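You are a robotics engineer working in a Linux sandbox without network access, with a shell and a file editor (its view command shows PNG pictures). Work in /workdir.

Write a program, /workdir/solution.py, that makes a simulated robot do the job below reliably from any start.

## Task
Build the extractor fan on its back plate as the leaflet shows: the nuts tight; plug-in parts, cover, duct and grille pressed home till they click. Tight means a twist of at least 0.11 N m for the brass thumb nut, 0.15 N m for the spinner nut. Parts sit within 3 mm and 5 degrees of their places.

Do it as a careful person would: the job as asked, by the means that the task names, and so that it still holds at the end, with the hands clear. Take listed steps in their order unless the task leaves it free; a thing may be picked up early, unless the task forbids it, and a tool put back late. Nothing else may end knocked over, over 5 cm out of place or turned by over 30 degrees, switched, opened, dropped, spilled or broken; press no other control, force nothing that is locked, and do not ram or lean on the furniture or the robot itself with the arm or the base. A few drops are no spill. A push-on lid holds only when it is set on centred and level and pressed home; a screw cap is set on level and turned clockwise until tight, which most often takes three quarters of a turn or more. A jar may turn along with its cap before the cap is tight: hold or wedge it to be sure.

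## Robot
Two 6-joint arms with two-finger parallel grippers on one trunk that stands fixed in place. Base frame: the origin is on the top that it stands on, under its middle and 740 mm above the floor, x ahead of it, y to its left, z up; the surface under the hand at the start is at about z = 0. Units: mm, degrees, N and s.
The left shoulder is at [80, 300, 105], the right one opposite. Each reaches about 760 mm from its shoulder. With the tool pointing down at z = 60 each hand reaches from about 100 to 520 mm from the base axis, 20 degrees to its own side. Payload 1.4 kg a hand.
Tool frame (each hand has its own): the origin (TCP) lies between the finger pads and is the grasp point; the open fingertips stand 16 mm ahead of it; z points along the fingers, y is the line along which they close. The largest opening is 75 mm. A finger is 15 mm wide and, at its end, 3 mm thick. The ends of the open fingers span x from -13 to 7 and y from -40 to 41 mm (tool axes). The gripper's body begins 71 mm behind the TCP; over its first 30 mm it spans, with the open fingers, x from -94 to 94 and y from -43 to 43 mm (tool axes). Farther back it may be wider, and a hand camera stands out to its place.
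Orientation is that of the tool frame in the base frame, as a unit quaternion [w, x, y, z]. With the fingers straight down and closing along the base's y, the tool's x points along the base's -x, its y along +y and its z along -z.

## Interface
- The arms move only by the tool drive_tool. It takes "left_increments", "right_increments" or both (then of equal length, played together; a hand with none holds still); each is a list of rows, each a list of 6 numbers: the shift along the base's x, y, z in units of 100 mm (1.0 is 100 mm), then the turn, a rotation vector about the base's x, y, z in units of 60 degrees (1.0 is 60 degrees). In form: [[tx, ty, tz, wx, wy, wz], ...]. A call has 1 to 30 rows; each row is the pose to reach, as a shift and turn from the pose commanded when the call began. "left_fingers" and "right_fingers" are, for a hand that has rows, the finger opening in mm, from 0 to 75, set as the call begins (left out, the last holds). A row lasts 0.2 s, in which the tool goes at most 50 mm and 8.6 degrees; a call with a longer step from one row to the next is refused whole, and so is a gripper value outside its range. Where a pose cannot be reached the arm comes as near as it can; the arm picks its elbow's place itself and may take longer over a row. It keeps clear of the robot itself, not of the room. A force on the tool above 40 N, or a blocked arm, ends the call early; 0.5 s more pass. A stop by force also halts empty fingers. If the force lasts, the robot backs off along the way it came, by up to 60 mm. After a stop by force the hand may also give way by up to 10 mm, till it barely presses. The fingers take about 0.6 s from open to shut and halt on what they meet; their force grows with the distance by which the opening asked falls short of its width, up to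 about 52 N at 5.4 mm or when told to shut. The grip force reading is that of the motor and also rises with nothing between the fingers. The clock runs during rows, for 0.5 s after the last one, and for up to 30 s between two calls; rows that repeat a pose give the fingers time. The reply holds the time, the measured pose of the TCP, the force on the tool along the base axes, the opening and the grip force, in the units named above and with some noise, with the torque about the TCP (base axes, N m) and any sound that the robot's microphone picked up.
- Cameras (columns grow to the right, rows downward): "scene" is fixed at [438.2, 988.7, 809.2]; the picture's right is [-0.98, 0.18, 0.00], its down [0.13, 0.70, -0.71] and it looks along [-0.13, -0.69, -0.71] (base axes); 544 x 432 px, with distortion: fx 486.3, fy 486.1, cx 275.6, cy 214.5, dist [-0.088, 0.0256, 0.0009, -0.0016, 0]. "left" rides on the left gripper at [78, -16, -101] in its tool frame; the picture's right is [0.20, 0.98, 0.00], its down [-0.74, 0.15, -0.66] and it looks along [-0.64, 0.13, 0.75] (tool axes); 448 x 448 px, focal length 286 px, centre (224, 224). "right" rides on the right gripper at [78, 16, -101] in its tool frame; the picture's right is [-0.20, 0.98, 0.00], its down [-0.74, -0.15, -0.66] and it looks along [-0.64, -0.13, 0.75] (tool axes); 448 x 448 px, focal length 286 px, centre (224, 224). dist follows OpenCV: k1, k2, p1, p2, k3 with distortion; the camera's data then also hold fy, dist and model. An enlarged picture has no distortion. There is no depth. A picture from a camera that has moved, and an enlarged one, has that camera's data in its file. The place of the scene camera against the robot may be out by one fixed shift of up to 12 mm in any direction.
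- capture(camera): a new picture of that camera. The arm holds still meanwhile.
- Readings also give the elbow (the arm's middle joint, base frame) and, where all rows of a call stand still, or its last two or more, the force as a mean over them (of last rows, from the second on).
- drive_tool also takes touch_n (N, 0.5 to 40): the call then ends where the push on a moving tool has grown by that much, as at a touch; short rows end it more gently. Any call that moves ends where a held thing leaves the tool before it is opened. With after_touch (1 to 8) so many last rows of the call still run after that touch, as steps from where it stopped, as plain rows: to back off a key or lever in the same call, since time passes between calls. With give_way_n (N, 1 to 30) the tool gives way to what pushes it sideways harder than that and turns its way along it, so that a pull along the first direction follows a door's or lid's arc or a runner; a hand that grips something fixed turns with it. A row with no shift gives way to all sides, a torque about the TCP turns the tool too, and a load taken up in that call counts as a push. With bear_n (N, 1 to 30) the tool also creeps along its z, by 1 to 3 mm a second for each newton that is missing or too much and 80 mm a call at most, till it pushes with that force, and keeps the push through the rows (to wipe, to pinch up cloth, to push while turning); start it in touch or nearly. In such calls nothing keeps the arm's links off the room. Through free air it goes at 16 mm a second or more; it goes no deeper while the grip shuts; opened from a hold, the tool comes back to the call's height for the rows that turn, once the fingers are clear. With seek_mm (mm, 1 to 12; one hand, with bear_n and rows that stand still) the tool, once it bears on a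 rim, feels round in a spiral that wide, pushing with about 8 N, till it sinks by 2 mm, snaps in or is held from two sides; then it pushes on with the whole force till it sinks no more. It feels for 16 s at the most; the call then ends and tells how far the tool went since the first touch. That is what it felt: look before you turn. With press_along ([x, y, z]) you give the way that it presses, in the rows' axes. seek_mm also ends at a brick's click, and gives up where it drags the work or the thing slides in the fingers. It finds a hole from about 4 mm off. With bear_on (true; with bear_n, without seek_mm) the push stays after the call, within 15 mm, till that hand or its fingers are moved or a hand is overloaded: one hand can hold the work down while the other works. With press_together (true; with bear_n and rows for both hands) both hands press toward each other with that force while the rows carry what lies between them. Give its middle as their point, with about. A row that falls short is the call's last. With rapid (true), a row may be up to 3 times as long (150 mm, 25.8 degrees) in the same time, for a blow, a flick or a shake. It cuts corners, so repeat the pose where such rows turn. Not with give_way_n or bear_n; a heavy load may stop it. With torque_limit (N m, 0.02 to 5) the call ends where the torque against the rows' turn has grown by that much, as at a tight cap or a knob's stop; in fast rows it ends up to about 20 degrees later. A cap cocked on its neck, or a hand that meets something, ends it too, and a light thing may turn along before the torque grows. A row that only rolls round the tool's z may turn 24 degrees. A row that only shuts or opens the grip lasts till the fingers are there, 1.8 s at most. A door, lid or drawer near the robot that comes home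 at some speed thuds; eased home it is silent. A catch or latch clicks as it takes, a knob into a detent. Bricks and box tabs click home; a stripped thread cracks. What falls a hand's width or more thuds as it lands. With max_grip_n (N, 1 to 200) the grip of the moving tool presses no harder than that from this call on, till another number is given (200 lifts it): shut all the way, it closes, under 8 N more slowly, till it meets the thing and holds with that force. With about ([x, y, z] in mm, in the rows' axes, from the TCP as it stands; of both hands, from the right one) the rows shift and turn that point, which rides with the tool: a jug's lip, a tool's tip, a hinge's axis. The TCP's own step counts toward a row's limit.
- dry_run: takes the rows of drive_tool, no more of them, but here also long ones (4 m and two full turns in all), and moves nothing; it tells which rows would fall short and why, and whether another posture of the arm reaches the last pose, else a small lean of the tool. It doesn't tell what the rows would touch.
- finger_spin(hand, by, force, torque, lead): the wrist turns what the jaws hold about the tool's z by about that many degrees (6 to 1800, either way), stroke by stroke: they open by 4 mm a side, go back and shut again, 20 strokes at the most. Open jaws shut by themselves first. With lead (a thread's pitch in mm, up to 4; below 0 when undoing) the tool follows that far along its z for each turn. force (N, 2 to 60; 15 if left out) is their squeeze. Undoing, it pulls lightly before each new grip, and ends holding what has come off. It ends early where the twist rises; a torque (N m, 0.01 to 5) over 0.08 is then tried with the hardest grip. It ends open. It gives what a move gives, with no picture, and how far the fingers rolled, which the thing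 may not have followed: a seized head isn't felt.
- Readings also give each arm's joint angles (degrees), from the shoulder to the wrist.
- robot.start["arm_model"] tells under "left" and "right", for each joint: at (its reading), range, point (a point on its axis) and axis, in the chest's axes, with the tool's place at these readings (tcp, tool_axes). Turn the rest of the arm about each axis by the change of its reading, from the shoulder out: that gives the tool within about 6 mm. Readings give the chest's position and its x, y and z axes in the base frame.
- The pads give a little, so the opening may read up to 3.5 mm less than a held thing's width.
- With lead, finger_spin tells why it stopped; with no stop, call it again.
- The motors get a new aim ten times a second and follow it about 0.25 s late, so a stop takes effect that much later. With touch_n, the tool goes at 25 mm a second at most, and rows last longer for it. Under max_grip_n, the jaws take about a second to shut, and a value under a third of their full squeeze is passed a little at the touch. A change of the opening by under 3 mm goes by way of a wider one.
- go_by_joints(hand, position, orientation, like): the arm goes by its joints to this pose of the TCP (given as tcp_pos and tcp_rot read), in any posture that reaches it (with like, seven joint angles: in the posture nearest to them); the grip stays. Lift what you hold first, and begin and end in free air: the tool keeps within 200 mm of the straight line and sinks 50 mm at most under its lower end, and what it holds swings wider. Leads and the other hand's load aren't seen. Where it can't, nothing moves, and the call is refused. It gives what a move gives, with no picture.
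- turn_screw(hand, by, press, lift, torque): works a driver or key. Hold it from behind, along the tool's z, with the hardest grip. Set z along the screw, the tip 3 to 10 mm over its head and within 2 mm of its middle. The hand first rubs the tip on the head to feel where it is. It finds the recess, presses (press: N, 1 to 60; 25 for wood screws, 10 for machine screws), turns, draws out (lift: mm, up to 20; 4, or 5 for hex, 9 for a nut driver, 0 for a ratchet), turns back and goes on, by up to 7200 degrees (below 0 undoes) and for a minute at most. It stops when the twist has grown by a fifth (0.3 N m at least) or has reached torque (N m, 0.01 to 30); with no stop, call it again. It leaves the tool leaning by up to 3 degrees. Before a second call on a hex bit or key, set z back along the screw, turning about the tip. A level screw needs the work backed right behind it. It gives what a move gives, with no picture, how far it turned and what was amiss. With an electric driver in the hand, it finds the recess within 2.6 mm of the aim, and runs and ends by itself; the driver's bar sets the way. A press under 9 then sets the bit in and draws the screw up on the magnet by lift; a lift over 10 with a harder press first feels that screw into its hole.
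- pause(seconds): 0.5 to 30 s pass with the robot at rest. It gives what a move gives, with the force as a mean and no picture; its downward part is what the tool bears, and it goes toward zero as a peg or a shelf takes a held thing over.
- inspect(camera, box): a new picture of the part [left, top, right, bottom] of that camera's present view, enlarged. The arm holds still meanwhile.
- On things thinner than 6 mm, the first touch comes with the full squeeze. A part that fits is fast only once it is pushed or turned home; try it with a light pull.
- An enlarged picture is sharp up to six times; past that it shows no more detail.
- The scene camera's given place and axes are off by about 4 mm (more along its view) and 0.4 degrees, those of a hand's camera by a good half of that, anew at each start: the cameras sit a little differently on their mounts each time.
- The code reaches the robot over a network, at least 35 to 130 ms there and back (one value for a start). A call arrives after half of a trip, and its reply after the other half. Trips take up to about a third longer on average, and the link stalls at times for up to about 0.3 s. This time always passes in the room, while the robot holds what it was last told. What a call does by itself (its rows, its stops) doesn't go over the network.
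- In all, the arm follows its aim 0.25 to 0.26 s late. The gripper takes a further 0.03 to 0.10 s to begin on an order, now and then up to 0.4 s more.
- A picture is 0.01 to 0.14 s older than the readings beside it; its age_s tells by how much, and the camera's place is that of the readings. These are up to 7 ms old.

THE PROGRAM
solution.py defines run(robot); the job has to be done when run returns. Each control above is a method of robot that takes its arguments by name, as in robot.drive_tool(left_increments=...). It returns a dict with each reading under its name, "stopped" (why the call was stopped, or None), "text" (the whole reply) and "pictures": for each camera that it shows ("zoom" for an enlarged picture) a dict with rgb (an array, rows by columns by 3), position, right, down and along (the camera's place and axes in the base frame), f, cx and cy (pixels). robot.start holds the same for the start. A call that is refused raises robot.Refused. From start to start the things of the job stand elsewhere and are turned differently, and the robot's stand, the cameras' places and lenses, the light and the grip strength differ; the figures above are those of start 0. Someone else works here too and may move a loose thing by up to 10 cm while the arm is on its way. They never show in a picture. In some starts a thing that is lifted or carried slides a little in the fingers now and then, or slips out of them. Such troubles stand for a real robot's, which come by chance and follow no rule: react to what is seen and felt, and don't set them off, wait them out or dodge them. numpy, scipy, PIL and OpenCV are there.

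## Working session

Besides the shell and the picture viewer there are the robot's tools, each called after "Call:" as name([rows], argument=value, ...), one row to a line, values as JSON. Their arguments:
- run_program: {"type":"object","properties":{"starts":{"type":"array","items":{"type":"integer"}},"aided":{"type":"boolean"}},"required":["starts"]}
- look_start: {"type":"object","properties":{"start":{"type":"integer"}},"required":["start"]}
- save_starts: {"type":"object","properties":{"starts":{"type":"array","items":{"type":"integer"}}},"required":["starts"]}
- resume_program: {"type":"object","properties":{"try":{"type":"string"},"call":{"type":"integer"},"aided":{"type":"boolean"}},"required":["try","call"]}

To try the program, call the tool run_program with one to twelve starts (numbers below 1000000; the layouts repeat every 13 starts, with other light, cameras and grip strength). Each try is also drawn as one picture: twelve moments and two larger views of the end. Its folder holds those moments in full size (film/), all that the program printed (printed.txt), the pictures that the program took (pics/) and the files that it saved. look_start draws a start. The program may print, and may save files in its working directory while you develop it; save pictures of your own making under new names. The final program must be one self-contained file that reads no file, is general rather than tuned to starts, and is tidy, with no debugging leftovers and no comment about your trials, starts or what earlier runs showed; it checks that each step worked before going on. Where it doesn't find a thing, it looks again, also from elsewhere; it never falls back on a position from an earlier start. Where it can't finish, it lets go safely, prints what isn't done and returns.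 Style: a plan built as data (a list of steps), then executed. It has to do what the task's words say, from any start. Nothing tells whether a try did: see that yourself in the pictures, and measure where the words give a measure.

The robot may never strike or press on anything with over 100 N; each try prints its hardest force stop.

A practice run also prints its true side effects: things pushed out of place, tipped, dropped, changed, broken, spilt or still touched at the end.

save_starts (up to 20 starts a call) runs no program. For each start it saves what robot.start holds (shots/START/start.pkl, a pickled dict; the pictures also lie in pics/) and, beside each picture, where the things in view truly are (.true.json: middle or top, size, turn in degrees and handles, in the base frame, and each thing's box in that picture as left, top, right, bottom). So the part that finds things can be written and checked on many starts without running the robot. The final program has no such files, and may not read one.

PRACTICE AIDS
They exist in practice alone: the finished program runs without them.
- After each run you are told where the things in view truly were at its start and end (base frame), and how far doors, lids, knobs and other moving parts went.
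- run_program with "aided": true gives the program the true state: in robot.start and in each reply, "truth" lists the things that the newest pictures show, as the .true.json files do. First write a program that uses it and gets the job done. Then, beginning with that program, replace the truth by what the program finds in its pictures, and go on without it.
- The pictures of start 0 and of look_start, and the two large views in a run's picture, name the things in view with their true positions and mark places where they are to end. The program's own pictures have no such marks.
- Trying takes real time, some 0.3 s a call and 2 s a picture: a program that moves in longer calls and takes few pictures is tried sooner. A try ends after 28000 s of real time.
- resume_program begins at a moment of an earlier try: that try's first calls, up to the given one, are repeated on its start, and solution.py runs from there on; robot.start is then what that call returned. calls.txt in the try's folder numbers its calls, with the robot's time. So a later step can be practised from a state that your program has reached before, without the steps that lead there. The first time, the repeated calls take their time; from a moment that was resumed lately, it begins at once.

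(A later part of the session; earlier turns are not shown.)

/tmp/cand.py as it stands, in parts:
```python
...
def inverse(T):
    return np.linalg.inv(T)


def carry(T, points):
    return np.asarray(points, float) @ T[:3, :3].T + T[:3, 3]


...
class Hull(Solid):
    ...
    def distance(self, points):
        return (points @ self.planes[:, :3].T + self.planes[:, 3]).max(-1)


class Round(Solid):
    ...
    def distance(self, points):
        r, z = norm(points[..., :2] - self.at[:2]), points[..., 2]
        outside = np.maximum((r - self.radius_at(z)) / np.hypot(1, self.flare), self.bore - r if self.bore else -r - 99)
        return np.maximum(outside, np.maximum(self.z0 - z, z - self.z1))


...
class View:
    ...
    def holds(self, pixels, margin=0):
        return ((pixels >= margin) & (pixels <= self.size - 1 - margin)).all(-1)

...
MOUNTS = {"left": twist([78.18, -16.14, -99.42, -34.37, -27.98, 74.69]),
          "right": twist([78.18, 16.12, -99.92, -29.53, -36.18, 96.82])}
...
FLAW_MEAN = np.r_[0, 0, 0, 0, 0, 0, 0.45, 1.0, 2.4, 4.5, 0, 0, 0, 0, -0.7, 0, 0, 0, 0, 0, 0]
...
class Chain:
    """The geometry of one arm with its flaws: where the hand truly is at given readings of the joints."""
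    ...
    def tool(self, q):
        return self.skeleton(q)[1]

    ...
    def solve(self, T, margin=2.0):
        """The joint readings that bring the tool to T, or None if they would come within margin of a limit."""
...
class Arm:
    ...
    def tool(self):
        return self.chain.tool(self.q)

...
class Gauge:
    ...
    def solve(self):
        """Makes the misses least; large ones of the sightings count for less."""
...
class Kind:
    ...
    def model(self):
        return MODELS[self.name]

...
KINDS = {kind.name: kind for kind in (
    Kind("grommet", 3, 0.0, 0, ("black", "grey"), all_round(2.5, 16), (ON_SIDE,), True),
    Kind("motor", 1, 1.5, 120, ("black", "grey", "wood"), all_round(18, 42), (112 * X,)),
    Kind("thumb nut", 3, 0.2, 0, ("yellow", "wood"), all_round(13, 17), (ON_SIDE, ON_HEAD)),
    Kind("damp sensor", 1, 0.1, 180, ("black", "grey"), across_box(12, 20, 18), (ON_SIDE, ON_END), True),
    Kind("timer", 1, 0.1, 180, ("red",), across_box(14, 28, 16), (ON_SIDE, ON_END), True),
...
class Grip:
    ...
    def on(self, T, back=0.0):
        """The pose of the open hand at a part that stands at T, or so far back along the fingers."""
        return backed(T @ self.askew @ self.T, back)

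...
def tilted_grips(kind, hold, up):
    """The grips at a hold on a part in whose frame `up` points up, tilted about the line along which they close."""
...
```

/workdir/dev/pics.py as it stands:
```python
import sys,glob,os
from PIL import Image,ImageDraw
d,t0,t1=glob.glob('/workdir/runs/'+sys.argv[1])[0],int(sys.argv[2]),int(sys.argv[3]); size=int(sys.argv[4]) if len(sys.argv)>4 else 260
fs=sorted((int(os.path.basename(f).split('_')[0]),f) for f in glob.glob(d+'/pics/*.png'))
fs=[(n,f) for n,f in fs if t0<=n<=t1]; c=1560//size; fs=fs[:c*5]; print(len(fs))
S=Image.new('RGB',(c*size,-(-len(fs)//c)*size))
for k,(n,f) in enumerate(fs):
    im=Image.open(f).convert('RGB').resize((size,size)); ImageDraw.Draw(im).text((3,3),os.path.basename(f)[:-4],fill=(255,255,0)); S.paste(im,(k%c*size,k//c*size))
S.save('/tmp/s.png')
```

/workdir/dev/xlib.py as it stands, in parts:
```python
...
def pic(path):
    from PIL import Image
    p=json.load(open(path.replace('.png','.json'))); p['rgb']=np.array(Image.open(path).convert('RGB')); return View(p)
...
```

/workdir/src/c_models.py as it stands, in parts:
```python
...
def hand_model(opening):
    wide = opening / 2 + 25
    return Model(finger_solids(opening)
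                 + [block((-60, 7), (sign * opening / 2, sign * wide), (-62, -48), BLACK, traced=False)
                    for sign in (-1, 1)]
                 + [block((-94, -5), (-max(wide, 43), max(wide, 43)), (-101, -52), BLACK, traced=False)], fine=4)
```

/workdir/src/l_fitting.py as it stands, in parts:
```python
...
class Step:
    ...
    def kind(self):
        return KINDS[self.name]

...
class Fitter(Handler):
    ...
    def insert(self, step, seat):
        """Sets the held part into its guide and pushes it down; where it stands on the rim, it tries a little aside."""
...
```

View /tmp/s.png

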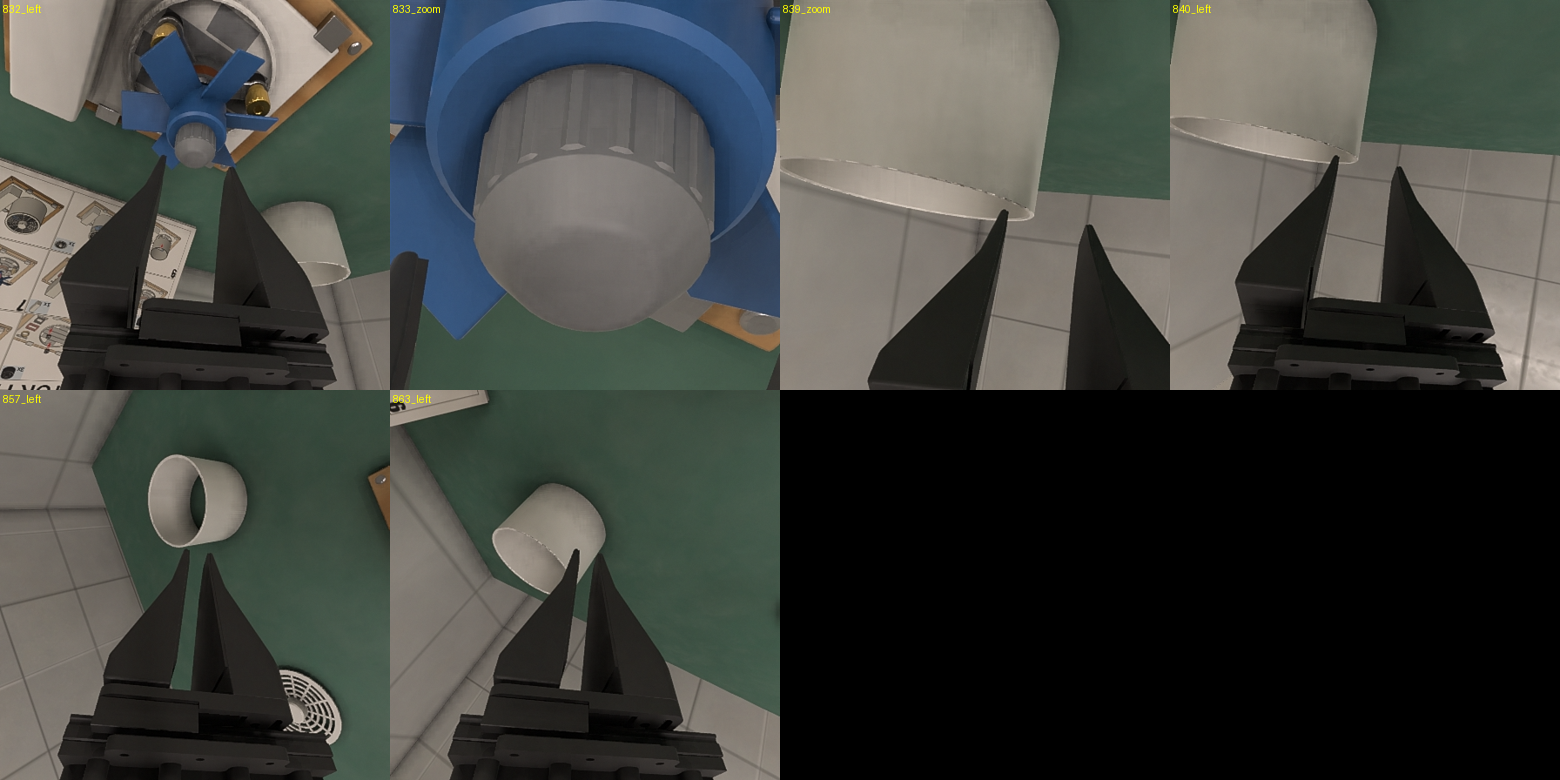

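```bash
cd /workdir; sed -n 1,200p src/h_grips.py; cat runs/057_start100/pics/840_left.json; ls runs/057_start98/pics/*.png | sed 's/.*\///' | sort -n | tail -42 | tr '\n' ' '
```

```text
# ---------------------------------------------------------------------------------------------- grips

@dataclass
class Hold:
    """A place to grip a part: where the fingertips' middle goes, the way they close and the width.

    Fingers that come askew by some degrees turn the part by so much as they shut. A curved wall settles in the
    middle of the pads, which lies some mm `aside` of their tips. A hold that costs over 10 serves only to carry.
    """
    at: tuple
    closing: np.ndarray
    width: float
    cost: float = 0.0
    skew: float = 0.0
    aside: float = 0.0


def all_round(height, width):
    return [Hold((0, 0, height), heading(azimuth), width) for azimuth in range(0, 360, 12)]


def across_box(height, along_x, along_y):
    """Holds on opposite faces of a box; those that come askew are for where the arm cannot reach otherwise."""
    return [Hold((0, 0, height + 5 * bool(skew)), heading(azimuth),
                 along_y if azimuth % 180 else along_x, abs(skew), skew)
            for azimuth in range(0, 360, 90) for skew in (0, -15, 15, -30, 30) if azimuth % 180 or abs(skew) < 30]


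@dataclass(eq=False)
class Kind:
    """A kind of part, with its weight in N. It looks the same after a turn by `period` degrees (0: any turn).

    `falls` are the turns by which it may come to rest when it falls. A reversible part has the same shape upside down.
    """
    name: str
    count: int
    weight: float
    period: float
    hues: tuple
    holds: list
    falls: tuple = ()
    reversible: bool = False

    @property
    def model(self):
        return MODELS[self.name]

    @cached_property
    def centre(self):
        """The point on the part's axis around which most of it lies."""
        return self.model.cloud.mean(0).round() * Z

    def resting(self, R, at):
        """The pose of such a part on the table, turned by R and with its centre over a point."""
        return pose((*(at[:2] - R[:2] @ self.centre), -(self.model.corners @ R[2]).min()), R)

    def settled(self, T, up):
        """The pose on the table that is nearest to T and has some way up."""
        return self.resting(levelled(T[:3, :3], up), carry(T, self.centre))

    def turns(self, R, least):
        """The turns about the vertical, at least so many, that cover all the ways a part turned by R can look."""
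        period = self.period if abs(R[2, 2]) > 0.5 else 180 if self.reversible else 360
        count = max(least, int(period * self.model.reach / 500)) if period else 1
        return [turn(Z * yaw) @ R for yaw in sorted(wrap(np.arange(count) / count, 1) * period, key=abs)]

    def facing(self, T, way):
        """Of a pose and its like upside down, the one in which the part's top points more or less some way."""
        return T @ pose(2 * self.centre, turn(180 * X)) if self.reversible and T[:3, 2] @ way < -0.5 else T

    @cached_property
    def bulk(self):
        """The side of a square that is about as large as the part looks."""
        grid = np.mgrid[-120:120:1.0, -120:120:1.0].reshape(2, -1).T
        eye = 3000 * unit(np.array([1.0, 0.5, 1.6]))
        rays = unit(grid @ np.linalg.svd(eye[None])[2][1:] - eye)
        return np.sqrt((cast([Body(self.model, np.eye(4))], eye, rays)[2] >= 0).sum())


ON_SIDE, ON_END, ON_HEAD = 90 * X, 90 * Y, 180 * X
KINDS = {kind.name: kind for kind in (
    Kind("grommet", 3, 0.0, 0, ("black", "grey"), all_round(2.5, 16), (ON_SIDE,), True),
    Kind("motor", 1, 1.5, 120, ("black", "grey", "wood"), all_round(18, 42), (112 * X,)),
    Kind("thumb nut", 3, 0.2, 0, ("yellow", "wood"), all_round(13, 17), (ON_SIDE, ON_HEAD)),
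    Kind("damp sensor", 1, 0.1, 180, ("black", "grey"), across_box(12, 20, 18), (ON_SIDE, ON_END), True),
    Kind("timer", 1, 0.1, 180, ("red",), across_box(14, 28, 16), (ON_SIDE, ON_END), True),
    Kind("capacitor", 1, 0.1, 0, ("yellow", "wood"), all_round(15, 18), (ON_SIDE, ON_HEAD)),
    Kind("cover", 1, 0.5, 180, ("grey",),
         [Hold((0, y, 33 if skew else 20), heading(azimuth), 44, abs(y) / 3 + abs(skew), skew)
          for y, azimuth, skew in product(range(-48, 49, 12), (0, 180), (0, -12, 12, -24, 24, -36, 36))]),
    Kind("impeller", 1, 0.4, 60, ("blue",), all_round(19.5, 38.5)),
    Kind("spinner nut", 1, 0.1, 0, ("grey",), all_round(3, 26), (ON_SIDE, ON_HEAD)),
    Kind("duct", 1, 1.2, 0, ("grey",), [Hold(61 * heading(azimuth) + 64 * Z, heading(azimuth + flip), 3, aside=-5)
                                        for azimuth in range(0, 360, 12) for flip in (0, 180)], (ON_SIDE,)),
    Kind("grille", 1, 0.5, 0, ("grey",), all_round(12.5, 34.5)))}


@dataclass(eq=False)
class Part:
    """A part and its pose: in the base frame when loose, the tool's when held, and the plate's when fitted."""
    kind: Kind
    T: np.ndarray
    merit: float = 0.0

    def body(self, frame=np.eye(4), unsure=False):
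        return Body(self.kind.model, frame @ self.T, unsure)

    @property
    def centre(self):
        return carry(self.T, self.kind.centre)

    @property
    def up(self):
        """The way up, in the part's own frame."""
        return self.T[2, :3]

    @property
    def upright(self):
        return self.up[2] > 0.5


def backed(T, by):
    return T @ pose((0, 0, -by))


@dataclass(eq=False)
class Grip:
    """The tool's pose in a part's frame, and how far back along the fingers its approach begins.

    The part is put down again with the vector `lands` of its frame pointing up, and comes to rest with `ends` so.
    """
    kind: Kind
    T: np.ndarray
    tilt: float
    width: float
    back: float
    cost: float
    askew: np.ndarray
    lands: np.ndarray
    ends: np.ndarray

    @property
    def only_to_carry(self):
        return self.cost - abs(self.tilt) > 10

    @property
    def opening(self):
        return round(np.clip(self.width + 16 + abs(yaw_of(self.askew)), 32, 75))

    def on(self, T, back=0.0):
        """The pose of the open hand at a part that stands at T, or so far back along the fingers."""
        return backed(T @ self.askew @ self.T, back)

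    @cached_property
    def fits(self):
        """Whether the open hand is clear of the part itself."""
        hand, T = hand_model(self.opening), self.on(np.eye(4))
        return min(self.kind.model.distance(carry(T, hand.cloud)).min(),
                   hand.distance(carry(inverse(T), self.kind.model.cloud)).min()) > 1.2


TILTS = (0, 8, -8, 15, -15, 24, -24, 31, -31, 38, -38, -41, 44, -44, -47, 50, -50, -53, -56, -62)
LOW_TILTS = (-44, 31)  # Beyond these the hand's body meets the table when the fingertips are near it.


def tilted_grips(kind, hold, up):
    """The grips at a hold on a part in whose frame `up` points up, tilted about the line along which they close."""
    closing, at, fallen = hold.closing, np.array(hold.at, float), up[2] < 0.5
    if fallen:
        at[2] = max(at[2], kind.centre[2])
    for tilt in TILTS if abs(closing @ up) < 0.01 and not (fallen and hold.skew) else ():
        R = np.c_[np.cross(closing, up), closing, up] @ turn(Y * tilt) @ DOWN
        tcp = at - R @ (hold.aside, 0, TIP - 4)
        tcp += up * (at @ up - 5 * fallen - min((tcp + R @ (x, 0, TIP)) @ up for x in (FINGER[0][1], 7)))
        back = min(((kind.model.corners - at) @ up).max() + 15, 38) / -(R[:, 2] @ up)
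        askew = pose(at, turn(Z * hold.skew)) @ inverse(pose(at))
        yield Grip(kind, pose(tcp, R), tilt, hold.width, back, abs(tilt) + hold.cost + 100 * fallen, askew, up, up)


def righted(grip):
    """Versions of a grip that tip a fallen part far enough to rock onto its foot or, from its head, onto its side."""
    closing, up = grip.T[:3, 1], grip.lands
    for angle in (-90, 90) if up[2] < -0.5 else [np.degrees(np.arctan2(np.cross(Z, up) @ closing, up[2]))]:
        by = np.clip(grip.tilt + angle, *LOW_TILTS) - grip.tilt
        if by * np.sign(angle) >= np.ptp(LOW_TILTS):
            yield replace(grip, cost=grip.cost - 80, lands=up @ turn(closing * by), ends=up @ turn(closing * angle))


@lru_cache(None)
def grips_of(kind, up=(0, 0, 1)):
    """The grips of a kind of part, the best first."""
    up = unit(np.array(up, float))
    grips = [grip for hold in kind.holds for grip in tilted_grips(kind, hold, up)]
    if up[2] < 0.5:
        grips += [version for grip in grips for version in righted(grip)]
        lengthwise = [Hold(kind.centre, way, kind.model.high[2], 20) for way in (Z, -Z) if kind.model.high[2] < 40]
        grips += [grip for hold in lengthwise for grip in tilted_grips(kind, hold, up)]
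    return sorted(grips, key=lambda grip: grip.cost)
{"position": [524.2, 182.6, 115.7], "right": [-0.4213, 0.8998, -0.1129], "down": [-0.0122, 0.1189, 0.9928], "along": [0.9068, 0.4197, -0.0391], "f": 285.5, "cx": 224.0, "cy": 224.0, "age_s": 0.049}857_zoom.png 859_left.png 860_zoom.png 874_left.png 875_zoom.png 925_left.png 926_zoom.png 933_zoom.png 934_left.png 945_zoom.png 955_left.png 961_zoom.png 962_left.png 969_zoom.png 976_zoom.png 977_left.png 989_zoom.png 990_left.png 1001_zoom.png 1004_left.png 1005_zoom.png 1007_left.png 1008_zoom.png 1010_left.png 1011_zoom.png 1021_left.png 1022_zoom.png 1040_zoom.png 1041_left.png 1048_zoom.png 1051_left.png 1052_zoom.png 1054_left.png 1055_zoom.png 1057_left.png 1058_zoom.png 1062_left.png 1063_zoom.png 1074_left.png 1075_zoom.png 1078_left.png 1079_zoom.png 
```

```bash
cd /workdir; sed -n 20,200p src/i_bench.py
```

```text
class Stuck(Exception):
    """The job cannot go on."""


class Bench:
    """What is known of the table and the things on it, and the moves between them.

    The arm that is nearer to the plate is the worker; the helper brings it the parts that it cannot reach.
    """

    def __init__(self, robot):
        self.robot = robot
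        self.arms = self.worker, self.helper = Arm(robot, "left"), Arm(robot, "right")
        self.gauge = Gauge(self.arms)
        self.plate = self.work = self.leaflet = self.table = None
        self.loose, self.fitted = [], []
        self.fallen = {}  # For each kind of part that may have fallen over: where its top is thought to point.
        self.unknown, self.unseen = FAR_SIDE + [LOW_AIR], np.ones(len(CELLS))

    def fixtures(self):
        bodies = [Body(MAST, np.eye(4), True)] + [Body(ARM_FOOT, pose(arm.chain.base * (1, 1, 0)), True)
                                                  for arm in self.arms]
        return bodies + ([] if self.leaflet is None else [Body(LEAFLET, self.leaflet, True)])

    def walls(self):
        return [] if self.leaflet is None else [Body(WALL, self.leaflet)]

    def assembly(self, unsure=False):
        if self.plate is None:
            return []
        return [Body(PLATE, self.plate, unsure)] + [part.body(self.plate, unsure) for part in self.fitted]

    def scenery(self, but=(), unsure=False):
        return (self.fixtures() + self.assembly(unsure)
                + [part.body(unsure=unsure) for part in self.loose if part not in but])

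    def other(self, arm):
        return self.helper if arm is self.worker else self.worker

    def space(self, arm, opening=None, but=(), loaded=True):
        other = self.other(arm)
        return Space(arm, self.scenery(but) + self.walls() + self.unknown,
                     arm_balls(other.chain, other.q) + (0, 0, 0, ARM_GUARD),
                     arm.opening if opening is None else opening, arm.held.body() if loaded and arm.held else None)

    def ways(self, arm, goal, fingers):
        """Clear paths to some joint angles: straight there, and by way of the parked posture."""
        space = self.space(arm, max(arm.opening, fingers))
        for stops in ([goal], [PARKED, goal]) if goal is not None else ():
            legs = [space.route(start, end) for start, end in zip([arm.q] + stops, stops)]
            if None not in legs:
                yield sum(legs, [])

    def way(self, arm, goal, fingers=0, beyond=()):
        """A clear path that the robot allows, as it does the postures beyond its end; or None."""
        return next((path for path in self.ways(arm, goal, fingers) if arm.allows([*path, *beyond])), None)

    def check_hold(self, arm):
        """Makes sure that the held part is still in the fingers; one that hangs by its end is taken to hang low."""
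        held = arm.held
        if held and arm.opening < max(1.2, arm.hold.width - 8):
            self.fallen[held.kind], self.unseen = Z, np.maximum(self.unseen, 3 * around(arm.tool[:3, 3], 120))
            held.T = shifted(held.T, Z * (TIP - 8 - carry(held.T, held.kind.model.corners)[:, 2].min()))
            arm.held, arm.hold = held if arm.opening > 1.2 else None, replace(arm.hold, width=arm.opening)
            raise Trouble(f"the {held.kind.name} has slipped in the fingers, or out of them")

    def check_move(self, arm, stopped):
        if stopped:
            arm.rest(1.0)
        self.check_hold(arm)
        if stopped:
            raise Trouble(f"the {arm.name} arm was stopped: {stopped}")

    def travel(self, arm, goal, fingers=None):
        """Moves an arm through free air to some joint angles."""
        arm.anchor()
        path = self.way(arm, goal, fingers or 0) or next(self.ways(arm, goal, fingers or 0), None)
        if path is None:
            raise Trouble(f"the {arm.name} arm has no clear way")
        arm.droop = np.zeros(6)
        self.check_move(arm, arm.follow(path, fingers=fingers))

    def slide(self, arm, goal, speed=12.0):
        """Moves the tool straight to a pose."""
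        path = arm.line(goal)
        if path is None:
            raise Trouble(f"the {arm.name} arm cannot reach")
        self.check_move(arm, arm.follow(path, speed))

    def back_off(self, arm):
        """Lifts a hand till it is clear of everything."""
        arm.anchor()
        for _ in range(3):
            path = arm.line(shifted(arm.tool, 25 * Z)) or arm.line(backed(arm.tool, 25))
            if path and not self.space(arm).free(arm.q, 8, 10):
                self.check_move(arm, arm.follow(path, 8.0))

    def close_view(self, arm, points, least=75):
        """An enlarged picture of some points."""
        local = carry(inverse(arm.camera), points)
        pixels = WIDE_F * local[:, :2] / np.maximum(local[:, 2:], 1) + WIDE_SIZE / 2
        side = np.clip(np.ptp(pixels, axis=0).max() + 24, least, WIDE_SIZE)
        corner = np.clip((pixels.min(0) + pixels.max(0) - side) / 2, 0, WIDE_SIZE - side)
        return arm.picture([int(v) for v in (*corner, *(corner.astype(int) + int(side)))])

    def hand(self, arm):
        return Body(hand_model(round(arm.opening)), arm.tool, unsure=True)

    def park(self, arm):
        if abs(PARKED - arm.q).max() > 5:
            self.travel(arm, PARKED)
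```

```bash
cd /workdir; python dev/pics.py 057_start98 930 991 390
```

```text
11
```

View /tmp/s.png

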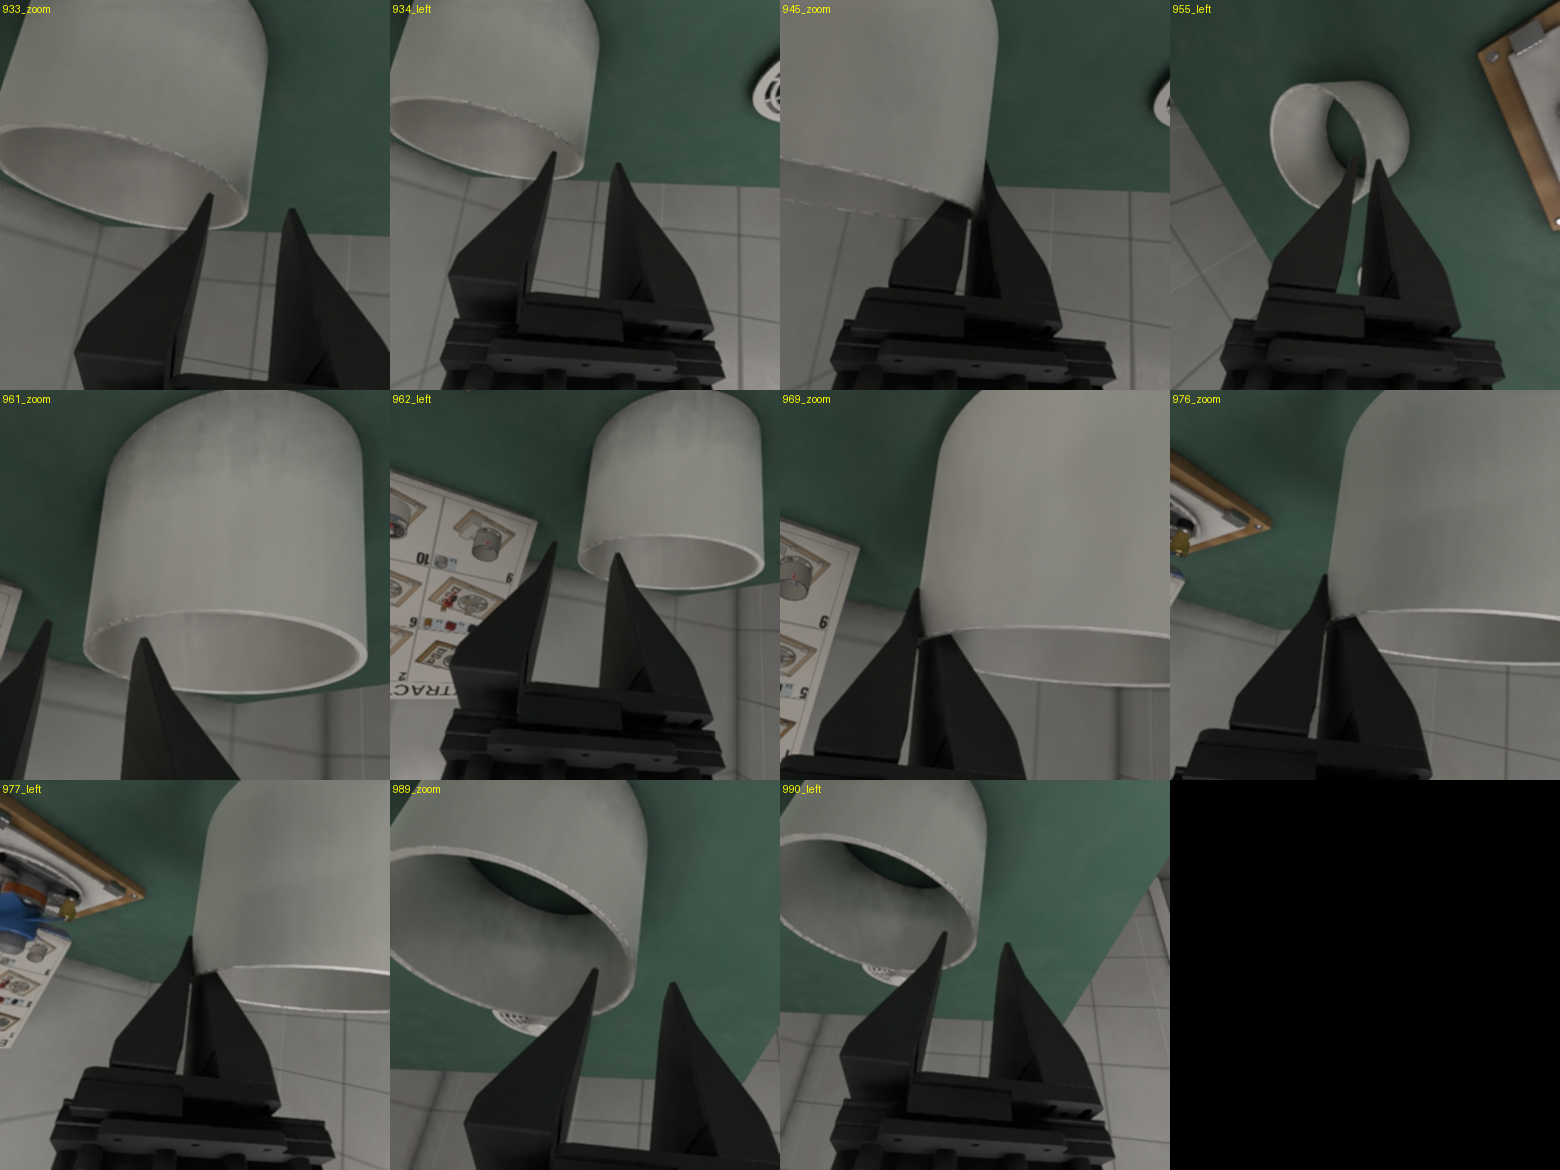

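```bash
cd /workdir; cat src/e_arm.py; tail -8 dev/xlib.py
```

```text
# ---------------------------------------------------------------------------------------------- arms

LIMITS = np.array([[-148, 173], [-88, 118], [20, 175], [-88, 88], [2, 178], [-118, 118]], float)
UPPER_ARM, FOREARM, FOREARM_ANGLE, WRIST_DROP = 264.0, np.hypot(245, 60), np.degrees(np.arctan2(245, 60)), 74.0
WRIST_TO_TCP = np.array([44.0, 0.0, 166.26])
PARKED = np.array([-10.0, -12, 105, 80, 90, 0])
WIDE_F, WIDE_SIZE = 286.0, 448
MOUNTS = {"left": twist([78.18, -16.14, -99.42, -34.37, -27.98, 74.69]),
          "right": twist([78.18, 16.12, -99.92, -29.53, -36.18, 96.82])}

# Friction leaves each joint this far short of its aim. A pulse, a one-row jerk of the aim, moves it by
# PULSE_GAIN times what the pulse has beyond PULSE_START (backward, forward).
FRICTION = np.array([0.45, 1.1, 0.75, 0.7, 0.65, 0.5])
STIFFNESS = np.array([80, 80, 80, 10, 10, 10]) * 1000 * np.radians(1)  # N mm for a degree of lag
PULSE_START = np.array([[0.65, 0.65], [2.2, 2.0], [1.55, 1.07], [1.1, 1.1], [1.0, 1.0], [0.9, 0.9]])
PULSE_GAIN = np.array([0.3, 0.55, 0.55, 0.36, 0.38, 0.38])

# What readings leave out: the joints' offsets, the sag of joints 2 to 5 under weight, the shift and lean of the
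# arm's foot, and a twist of the camera's mount.
FLAW_MEAN = np.r_[0, 0, 0, 0, 0, 0, 0.45, 1.0, 2.4, 4.5, 0, 0, 0, 0, -0.7, 0, 0, 0, 0, 0, 0]
FLAW_SPREAD = np.r_[0.4, 0.5, 0.7, 3, 1, 2, 0.15, 0.4, 1.2, 2, 15, 5, 3, 0.8, 0.8, 2, 2, 2, 0.15, 0.15, 0.15]


def upright(degrees):
    """The direction in the arm's plane, as (outward, upward), that leans by so much from the vertical."""
    a = np.radians(degrees)
    return np.array([np.sin(a), np.cos(a)])


def room_of(q):
    """How far each joint is from its limits; a nearly straight elbow has little reach to give."""
    return np.minimum((q - LIMITS[:, 0]) / (1, 1, 5, 1, 1, 1), LIMITS[:, 1] - q)


def legal(q):
    return np.clip(q, LIMITS[:, 0] + 0.3, LIMITS[:, 1] - 0.3)


class Chain:
    """The geometry of one arm with its flaws: where the hand truly is at given readings of the joints."""

    def __init__(self, name, flaws=0 * FLAW_MEAN):
        self.name, self.flaws = name, flaws
        self.side = 1 if name == "left" else -1
        self.foot = twist(np.r_[flaws[10:15], 0] + (60, 300 * self.side, 0, 0, 0, 0))
        self.base = self.foot[:3, 3]
        self.mount = MOUNTS[name] @ twist(flaws[15:])

    def bones(self, q):
        """Shoulder, elbow, wrist joint and wrist middle in the arm's plane, and the hand's turn against that plane."""
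        pitch = q[1] + q[2] + q[3] - 180
        points = np.cumsum([(20, 105), UPPER_ARM * upright(q[1]), FOREARM * upright(q[1] + q[2] - 90 + FOREARM_ANGLE),
                            -WRIST_DROP * upright(pitch)], 0)
        return points, turn(Y * pitch) @ turn(X * self.side * (q[4] - 90)) @ turn(Z * self.side * q[5]) @ DOWN

    def slack(self, q):
        """By how much the joints truly stand beyond their readings."""
        points, R = self.bones(q)
        shoulder, elbow, joint, middle = points[:, 0]
        hand = middle + 60 * R[0, 2]
        loads = [0, elbow + 1.3 * joint + 0.9 * hand - 3.2 * shoulder, 1.3 * joint + 0.9 * hand - 2.2 * elbow,
                 0.9 * hand + 0.4 * middle - 1.3 * joint, -54 * self.side * R[1, 2], 0]
        return self.flaws[:6] + np.r_[0, self.flaws[6:10], 0] * loads / 1000

    def skeleton(self, q):
        """The true points of the joints, and the true pose of the tool."""
        q = q + self.slack(q)
        points, R = self.bones(q)
        swing = self.foot[:3, :3] @ turn(-Z * self.side * q[0])
        points = self.base + points @ swing[:, ::2].T
        return points, pose(points[-1] + swing @ R @ WRIST_TO_TCP, swing @ R)

    def tool(self, q):
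        return self.skeleton(q)[1]

    def camera(self, q):
        return self.tool(q) @ self.mount

    def jacobian(self, q, point=np.zeros(3)):
        """The shift and turn of a point of the tool for one degree of each joint."""
        here = self.tool(q) @ pose(point)
        return np.stack([gap(here, self.tool(q + 0.01 * d) @ pose(point)) * 100 for d in np.eye(6)], 1)

    def solve(self, T, margin=2.0):
        """The joint readings that bring the tool to T, or None if they would come within margin of a limit."""
        T = inverse(self.foot) @ T
        middle = T[:3, 3] - T[:3, :3] @ WRIST_TO_TCP
        azimuth = np.degrees(np.arctan2(middle[1], middle[0]))
        M = turn(-Z * azimuth) @ T[:3, :3] @ DOWN
        pitch, lean, roll = np.degrees([np.arctan2(M[0, 2], M[2, 2]), -np.arcsin(np.clip(M[1, 2], -1, 1)),
                                        np.arctan2(M[1, 0], M[1, 1])])
        span = np.array([norm(middle[:2]) - 20, middle[2] - 105]) + WRIST_DROP * upright(pitch)
        length = norm(span)
        if not 40 < length < UPPER_ARM + FOREARM:
            return None
        direction = np.degrees(np.arctan2(*span))
        upper, fore = (np.degrees(np.arccos((length ** 2 + a * a - b * b) / (2 * a * length)))
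                       for a, b in ((UPPER_ARM, FOREARM), (FOREARM, UPPER_ARM)))
        q2, q3 = direction - upper, upper + fore + 90 - FOREARM_ANGLE
        true = np.array([-self.side * azimuth, q2, q3, pitch + 180 - q2 - q3, 90 + self.side * lean, self.side * roll])
        q = true - self.slack(true - self.slack(true - self.flaws[:6]))
        return q if room_of(q).min() > margin else None


class Arm:
    """Moves one arm by joint angles, and makes up for the friction in its joints."""

    def __init__(self, robot, name):
        self.robot, self.name = robot, name
        self.ideal, self.chain = Chain(name), Chain(name, FLAW_MEAN)
        self.pulse_start = PULSE_START.copy()
        self.droop = np.zeros(6)
        self.held = self.hold = self.taken_from = None
        self.catches = 0
        self.note(robot.start)
        self.home = self.aim = self.sent = self.q
        self.aim_known = False

    def listen(self, reply):
        """Counts the catches that are heard to take, less those that let go."""
        for line in reply["text"].splitlines():
            if line.startswith("heard"):
                self.catches += line.count("snap") + line.count("click") - line.count("pop")
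        return reply

    def note(self, reply):
        """Takes in the readings; the finer reading of the tool's place sharpens those of the joints."""
        self.reply = reply
        q = np.delete(reply[f"{self.name}_joint angles"], 2)
        J = self.ideal.jacobian(q)[:3]
        miss = np.array(reply[f"{self.name}_tcp_pos"]) - self.ideal.tool(q)[:3, 3]
        self.q = q + J.T @ np.linalg.solve(J @ J.T + 4 * np.eye(3), miss)
        self.opening = reply[f"{self.name}_grip_width"]
        return self.listen(reply)

    @property
    def tool(self):
        return self.chain.tool(self.q)

    @property
    def camera(self):
        return self.chain.camera(self.q)

    def picture(self, box=None):
        if box is None:
            return View(self.listen(self.robot.capture(camera=self.name))["pictures"][self.name])
        return View(self.listen(self.robot.inspect(camera=self.name, box=box))["pictures"]["zoom"])

    def sag(self, q):
        """How far the arm's own weight and that of the held part bend the joints."""
        return self.droop + (self.strain(self.held.kind.weight * Z, self.held.body().middle, q) if self.held else 0)

    def increments(self, path):
        """The argument that gives a path of joint angles as rows; their turn runs on past a half circle."""
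        origin, rows = self.ideal.tool(self.sent), [np.zeros(6)]
        for q in path:
            row = gap(origin, self.ideal.tool(q))
            if row[3:] @ rows[-1][3:] < -90 ** 2:
                row[3:] -= 360 * unit(row[3:])
            rows.append(row)
        return {f"{self.name}_increments": np.round(rows[1:] / np.repeat([100, 60], 3), 6).tolist()}

    def allows(self, path):
        """Whether the robot, which keeps clear of itself, would follow a path of joint angles."""
        with suppress(self.robot.Refused):
            rows = self.increments(path[::-1][::len(path) // 30 + 1][::-1])
            return "fall short" not in self.listen(self.robot.dry_run(**rows))["text"]
        return True

    def drive(self, aims, fingers=None, **options):
        """Plays joint aims as rows, with more rows where a step is too long. Gives why it stopped early, or None."""
        corners, orders = [self.sent] + [legal(q + self.sag(q)) for q in aims], []
        for a, b in zip(corners, corners[1:]):
            step = gap(self.ideal.tool(a), self.ideal.tool(b)) / (3 if options.get("rapid") else 1)
            orders += list(np.linspace(a, b, int(max(norm(step[:3]) / 48, norm(step[3:]) / 8.3)) + 2)[1:])
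        if fingers is not None:
            options[f"{self.name}_fingers"] = float(np.clip(fingers, 0, 75))
        for chunk in (orders[first:first + 30] for first in range(0, len(orders), 30)):
            reply = self.note(self.robot.drive_tool(**self.increments(chunk), **options))
            if reply["stopped"]:
                self.lose_aim()
                return reply["stopped"]
            self.sent, self.aim = chunk[-1], chunk[-1] - self.sag(chunk[-1])
            if "out of reach" in reply["text"]:
                self.lose_aim()
                self.anchor()
                if abs(self.q - chunk[-1]).max() > 10:
                    return "it fell short"
        return None

    def lose_aim(self):
        self.aim, self.sent, self.aim_known = self.q, self.q, False

    def anchor(self):
        """Makes the aim known again after a call that changed it by itself."""
        if not self.aim_known:
            q = legal(self.q)
            T = self.ideal.tool(q)
            with suppress(self.robot.Refused):
                self.note(self.robot.go_by_joints(
                    hand=self.name, position=T[:3, 3].tolist(), like=np.insert(q, 2, 0).tolist(),
                    orientation=np.roll(Rotation.from_matrix(T[:3, :3]).as_quat(), 1).tolist()))
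                self.aim, self.sent, self.aim_known = q, q, True

    def rows_along(self, path, speed, spin=5.0):
        """Aims that follow a path of joint angles, easing in and out, by at most speed mm and spin degrees a row."""
        path = np.array(path)
        poses = [self.ideal.tool(q) for q in path]
        steps = np.array([gap(A, B) for A, B in zip(poses, poses[1:])])
        effort = np.maximum(norm(steps[:, :3]) / speed, norm(steps[:, 3:]) / min(spin, speed / 3))
        effort = np.r_[0, np.cumsum(np.maximum(effort, abs(np.diff(path, axis=0)).max(1) / (spin + 2)) + 1e-9)]
        count = int(effort[-1] + 3.2)
        ramp = np.minimum(np.arange(count) + 0.7, count - np.arange(count) - 0.5).clip(0, 2.5)
        times = np.r_[0, np.cumsum(ramp)] / ramp.sum() * effort[-1]
        aims = np.stack([np.interp(times, effort, joint) for joint in path.T], 1)
        lead = FRICTION * np.clip(np.diff(aims, axis=0) / 0.02, -1, 1)
        return list(aims[1:] + lead)

    def follow(self, path, speed=36.0, **options):
        rows = self.rows_along([self.q, *path], speed)
        return self.drive(rows + [rows[-1]] * 2 + [path[-1]], **options)

    def pulse(self, step):
        """Moves the joints by a small step. Learns how hard a pulse each one needs, and how much it droops."""
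        before, joints, way = self.q, np.arange(6), (step > 0).astype(int)
        size = self.pulse_start[joints, way] + np.minimum(abs(step) / PULSE_GAIN, 2.2)
        self.drive([before + np.sign(step) * size, before + np.clip(step, -0.8, 0.8)])
        short = (np.minimum(abs(step), 2.2 * PULSE_GAIN) - np.sign(step) * (self.q - before)) * (step != 0)
        self.pulse_start[joints, way] += 0.4 * np.clip(short / PULSE_GAIN, -0.6, 0.6)
        self.pulse_start = np.clip(self.pulse_start, 0.5 * PULSE_START, 1.5 * PULSE_START)
        crept = (self.q - before) * (step == 0)
        self.droop = np.clip(self.droop - (crept + 0.15 * np.sign(crept)) * (abs(crept) > 0.15), -2, 2)

    def line(self, goal):
        """Joint angles along the straight way of the tool to a goal, or None if a part of it is out of reach."""
        start = self.tool
        step = gap(start, goal)
        shares = np.linspace(0, 1, int(max(norm(step[:3]) / 6, norm(step[3:]) / 4)) + 2)[1:]
        path = [self.chain.solve(between(start, goal, share), -1.0) for share in shares]
        return None if any(q is None for q in path) else path

    def trim(self, goal, point, within, lean=0.6, turn_within=0.3, above=0.0):
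        """Brings a point of the tool to where it is at the goal pose, by pulses.

        The shoulder joint, which moves the tool up and down, is left short so that the point stays about `above`
        mm higher. The wrist does the fine work. Gives the angle of the shoulder at which the goal is reached.
        """
        J = self.chain.jacobian(self.q, point)
        weights = np.array([20, 20, 20, 1, 1, 0.5 / turn_within])
        errors = []
        for _ in range(14):
            error = gap(self.tool @ pose(point), goal @ pose(point))
            errors.append(norm(error[:3] + above * Z))
            for joints in ([1, 3, 4, 5], [0, 1, 3, 4, 5], [1, 2, 3, 4, 5], [0, 1, 2, 3, 4, 5]):
                step = np.zeros(6)
                step[joints] = np.linalg.lstsq(J[:, joints] * weights[:, None], error * weights, rcond=None)[0]
                if norm((error - J @ step)[3:5]) < lean and room_of(self.q + step).min() > 0.8:
                    break
            shoulder = self.q[1] + step[1]
            step[1] += above / J[2, 1]
            sideways = norm(J[:2].T) * abs(step)
            needed = (sideways > 0.6 * within) | (abs(step) > [9, 9, 9, 9, 9, turn_within])
            needed[1] = abs(step[1] * J[2, 1]) > max(1.0, 0.45 * above)
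            if not needed[[1, 5]].any() and norm(J[:2] @ (step * (np.arange(6) != 1))) < within or not needed.any():
                break
            if len(errors) > 4 and min(errors[-4:]) > max(2.5, 0.8 * errors[-5]):
                break
            self.pulse(step * needed)
        return shoulder

    def lower(self, shoulder):
        """Goes the last few mm by the shoulder joint alone, while friction holds the others where they are."""
        only = np.eye(6)[1]
        step = shoulder - self.q[1]
        if abs(step) > 1.0:
            lead = 0.55 * np.sign(step) * FRICTION[1]
            self.drive([self.q + only * (share * step + lead) for share in (0.4, 0.7, 0.9, 1, 1)]
                       + [self.q + only * step])
        else:
            self.pulse(only * step)

    def strain(self, force, point, q=None):
        """How far beyond the joints their aims must lie for a point of the tool to push with a force."""
        return np.degrees(self.chain.jacobian(self.q if q is None else q, point)[:3].T @ force) / STIFFNESS

    def push(self, goal, force, point, rows=8):
        """Goes for some joint angles while the push of a point of the tool grows to a force."""
        strain = self.strain(force, point)
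        step = goal - self.q + strain + FRICTION * np.clip((goal - self.q + strain) / 0.3, -1, 1)
        shares = np.r_[np.linspace(0, 1, rows + 1)[1:], 1, 1]
        return self.drive([self.aim + share * (self.q + step - self.aim) for share in shares])

    def relax(self):
        """Takes the strain out of the joints."""
        self.drive([self.aim + share * (self.q - self.aim) for share in (0.3, 0.6, 0.85, 1)])

    def rest(self, seconds):
        self.note(self.robot.pause(seconds=seconds))

    def grip(self, opening, rows=3, **options):
        return self.drive([self.aim] * rows, fingers=opening, **options)
def extra(a): return [l for l in a.reply['text'].split('\n') if l and ('out of reach' in l or not l.startswith(('left','right','clock','chest','stops so far')))]
def tru(a,name): return [(t['centre'],t['yaw'],t['tilt']) for t in a.reply.get('truth',[]) if name in t['name']]
def pic(path):
    from PIL import Image
    p=json.load(open(path.replace('.png','.json'))); p['rgb']=np.array(Image.open(path).convert('RGB')); return View(p)
def layout_of(robot):
    mine={(t['name'],tuple(t['centre'])) for t in robot.start['truth']}
    return max(range(13),key=lambda l:len(mine&{(t['name'],tuple(t['centre'])) for t in json.load(open(f'/workdir/shots/{l}/pics/000_scene.true.json'))['things']}))
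```

```bash
cd /workdir; cat > /tmp/d.py <<'E'
import sys; sys.path.insert(0,'/workdir/dev')
from xlib import *
for f in ('057_start100/pics/840_left.png','057_start98/pics/934_left.png','057_start98/pics/962_left.png'):
    v=pic('/workdir/runs/'+f); T=v.read@inverse(MOUNTS['left']); q=Chain('left').solve(T,-5); Tt=Chain('left',FLAW_MEAN).tool(q)
    print(f,'read tilt',np.degrees(np.arccos(-T[2,2])).round(1),'mean-flaw tilt',np.degrees(np.arccos(-Tt[2,2])).round(1),Tt[:3,3].round(),q.round())
def clearance(g,back,op=None):
    hand,T=hand_model(op or g.opening),g.on(np.eye(4),back)
    return min(g.kind.model.distance(carry(T,hand.cloud)).min(),hand.distance(carry(inverse(T),g.kind.model.cloud)).min())
k=KINDS['duct']
for g in tilted_grips(k,k.holds[0],Z):
    print(g.tilt,g.fits,g.opening,round(g.back),'final %.1f'%clearance(g,0),'way %.1f'%min(clearance(g,b) for b in np.arange(0,g.back,1.0)),[ '%d: %.1f'%(op,min(clearance(g,b,op) for b in np.arange(0,g.back,1.0))) for op in (45,60,75)])
E
timeout 300 python /tmp/d.py; grep -n "FINGER\|def hand_model" -A3 src/c_models.py | head -60
```

```text
057_start100/pics/840_left.png read tilt 47.0 mean-flaw tilt 46.4 [636. 236. 103.] [ 11.  43.  59.  35. 112.  19.]
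057_start98/pics/934_left.png read tilt 34.0 mean-flaw tilt 33.4 [601. 260. 106.] [  8.  47.  45.  57. 106.  19.]
057_start98/pics/962_left.png read tilt 33.8 mean-flaw tilt 33.1 [580. 183. 105.] [ 10.  42.  55.  51.  78. -18.]
0 True 32 38 final 7.1 way 7.1 ['45: 9.5', '60: 12.2', '75: 18.2']
8 True 32 38 final 4.0 way 4.0 ['45: 7.3', '60: 11.2', '75: 13.7']
-8 True 32 38 final 9.2 way 9.2 ['45: 13.9', '60: 17.0', '75: 19.2']
15 True 32 39 final 2.6 way 2.6 ['45: 3.7', '60: 7.8', '75: 8.2']
-15 True 32 39 final 9.2 way 9.2 ['45: 14.5', '60: 17.0', '75: 22.4']
24 False 32 42 final -2.3 way -2.3 ['45: -0.7', '60: 0.3', '75: 1.8']
-24 True 32 42 final 8.5 way 7.8 ['45: 12.0', '60: 16.8', '75: 19.2']
31 False 32 44 final -6.2 way -6.2 ['45: -5.3', '60: -4.7', '75: -4.7']
-31 True 32 44 final 6.3 way 6.0 ['45: 9.5', '60: 13.9', '75: 17.0']
38 False 32 48 final -7.7 way -7.7 ['45: -7.1', '60: -7.6', '75: -6.0']
-38 True 32 48 final 4.4 way 4.2 ['45: 7.5', '60: 10.8', '75: 13.5']
-41 True 32 50 final 3.1 way 3.1 ['45: 6.4', '60: 9.6', '75: 12.0']
44 False 32 53 final -6.3 way -7.9 ['45: -7.2', '60: -7.6', '75: -6.2']
-44 True 32 53 final 3.0 way 2.3 ['45: 5.3', '60: 8.2', '75: 10.4']
-47 True 32 56 final 2.6 way 1.3 ['45: 4.1', '60: 6.8', '75: 8.8']
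50 False 32 59 final -6.2 way -7.9 ['45: -7.0', '60: -7.6', '75: -6.0']
-50 True 32 59 final 2.1 way 0.3 ['45: 2.9', '60: 5.4', '75: 7.3']
-53 False 32 63 final 0.0 way -0.9 ['45: 1.5', '60: 3.9', '75: 5.6']
-56 False 32 68 final -2.1 way -2.1 ['45: 0.1', '60: 2.2', '75: 3.9']
-62 False 32 81 final -3.2 way -3.2 ['45: -2.6', '60: -1.2', '75: -0.1']
87:FINGER = ((16, -5.5, 2.0), (0, -19.5, 4.8), (-12, -28, 7), (-48, -54, 22))
88:TIP = FINGER[0][0]
89-
90-
91-def finger_solids(opening):
--
94:            for pair in zip(FINGER, FINGER[1:]) for sign in (-1, 1)]
95-
96-
97-@lru_cache(None)
98:def hand_model(opening):
99-    wide = opening / 2 + 25
100-    return Model(finger_solids(opening)
101-                 + [block((-60, 7), (sign * opening / 2, sign * wide), (-62, -48), BLACK, traced=False)
```

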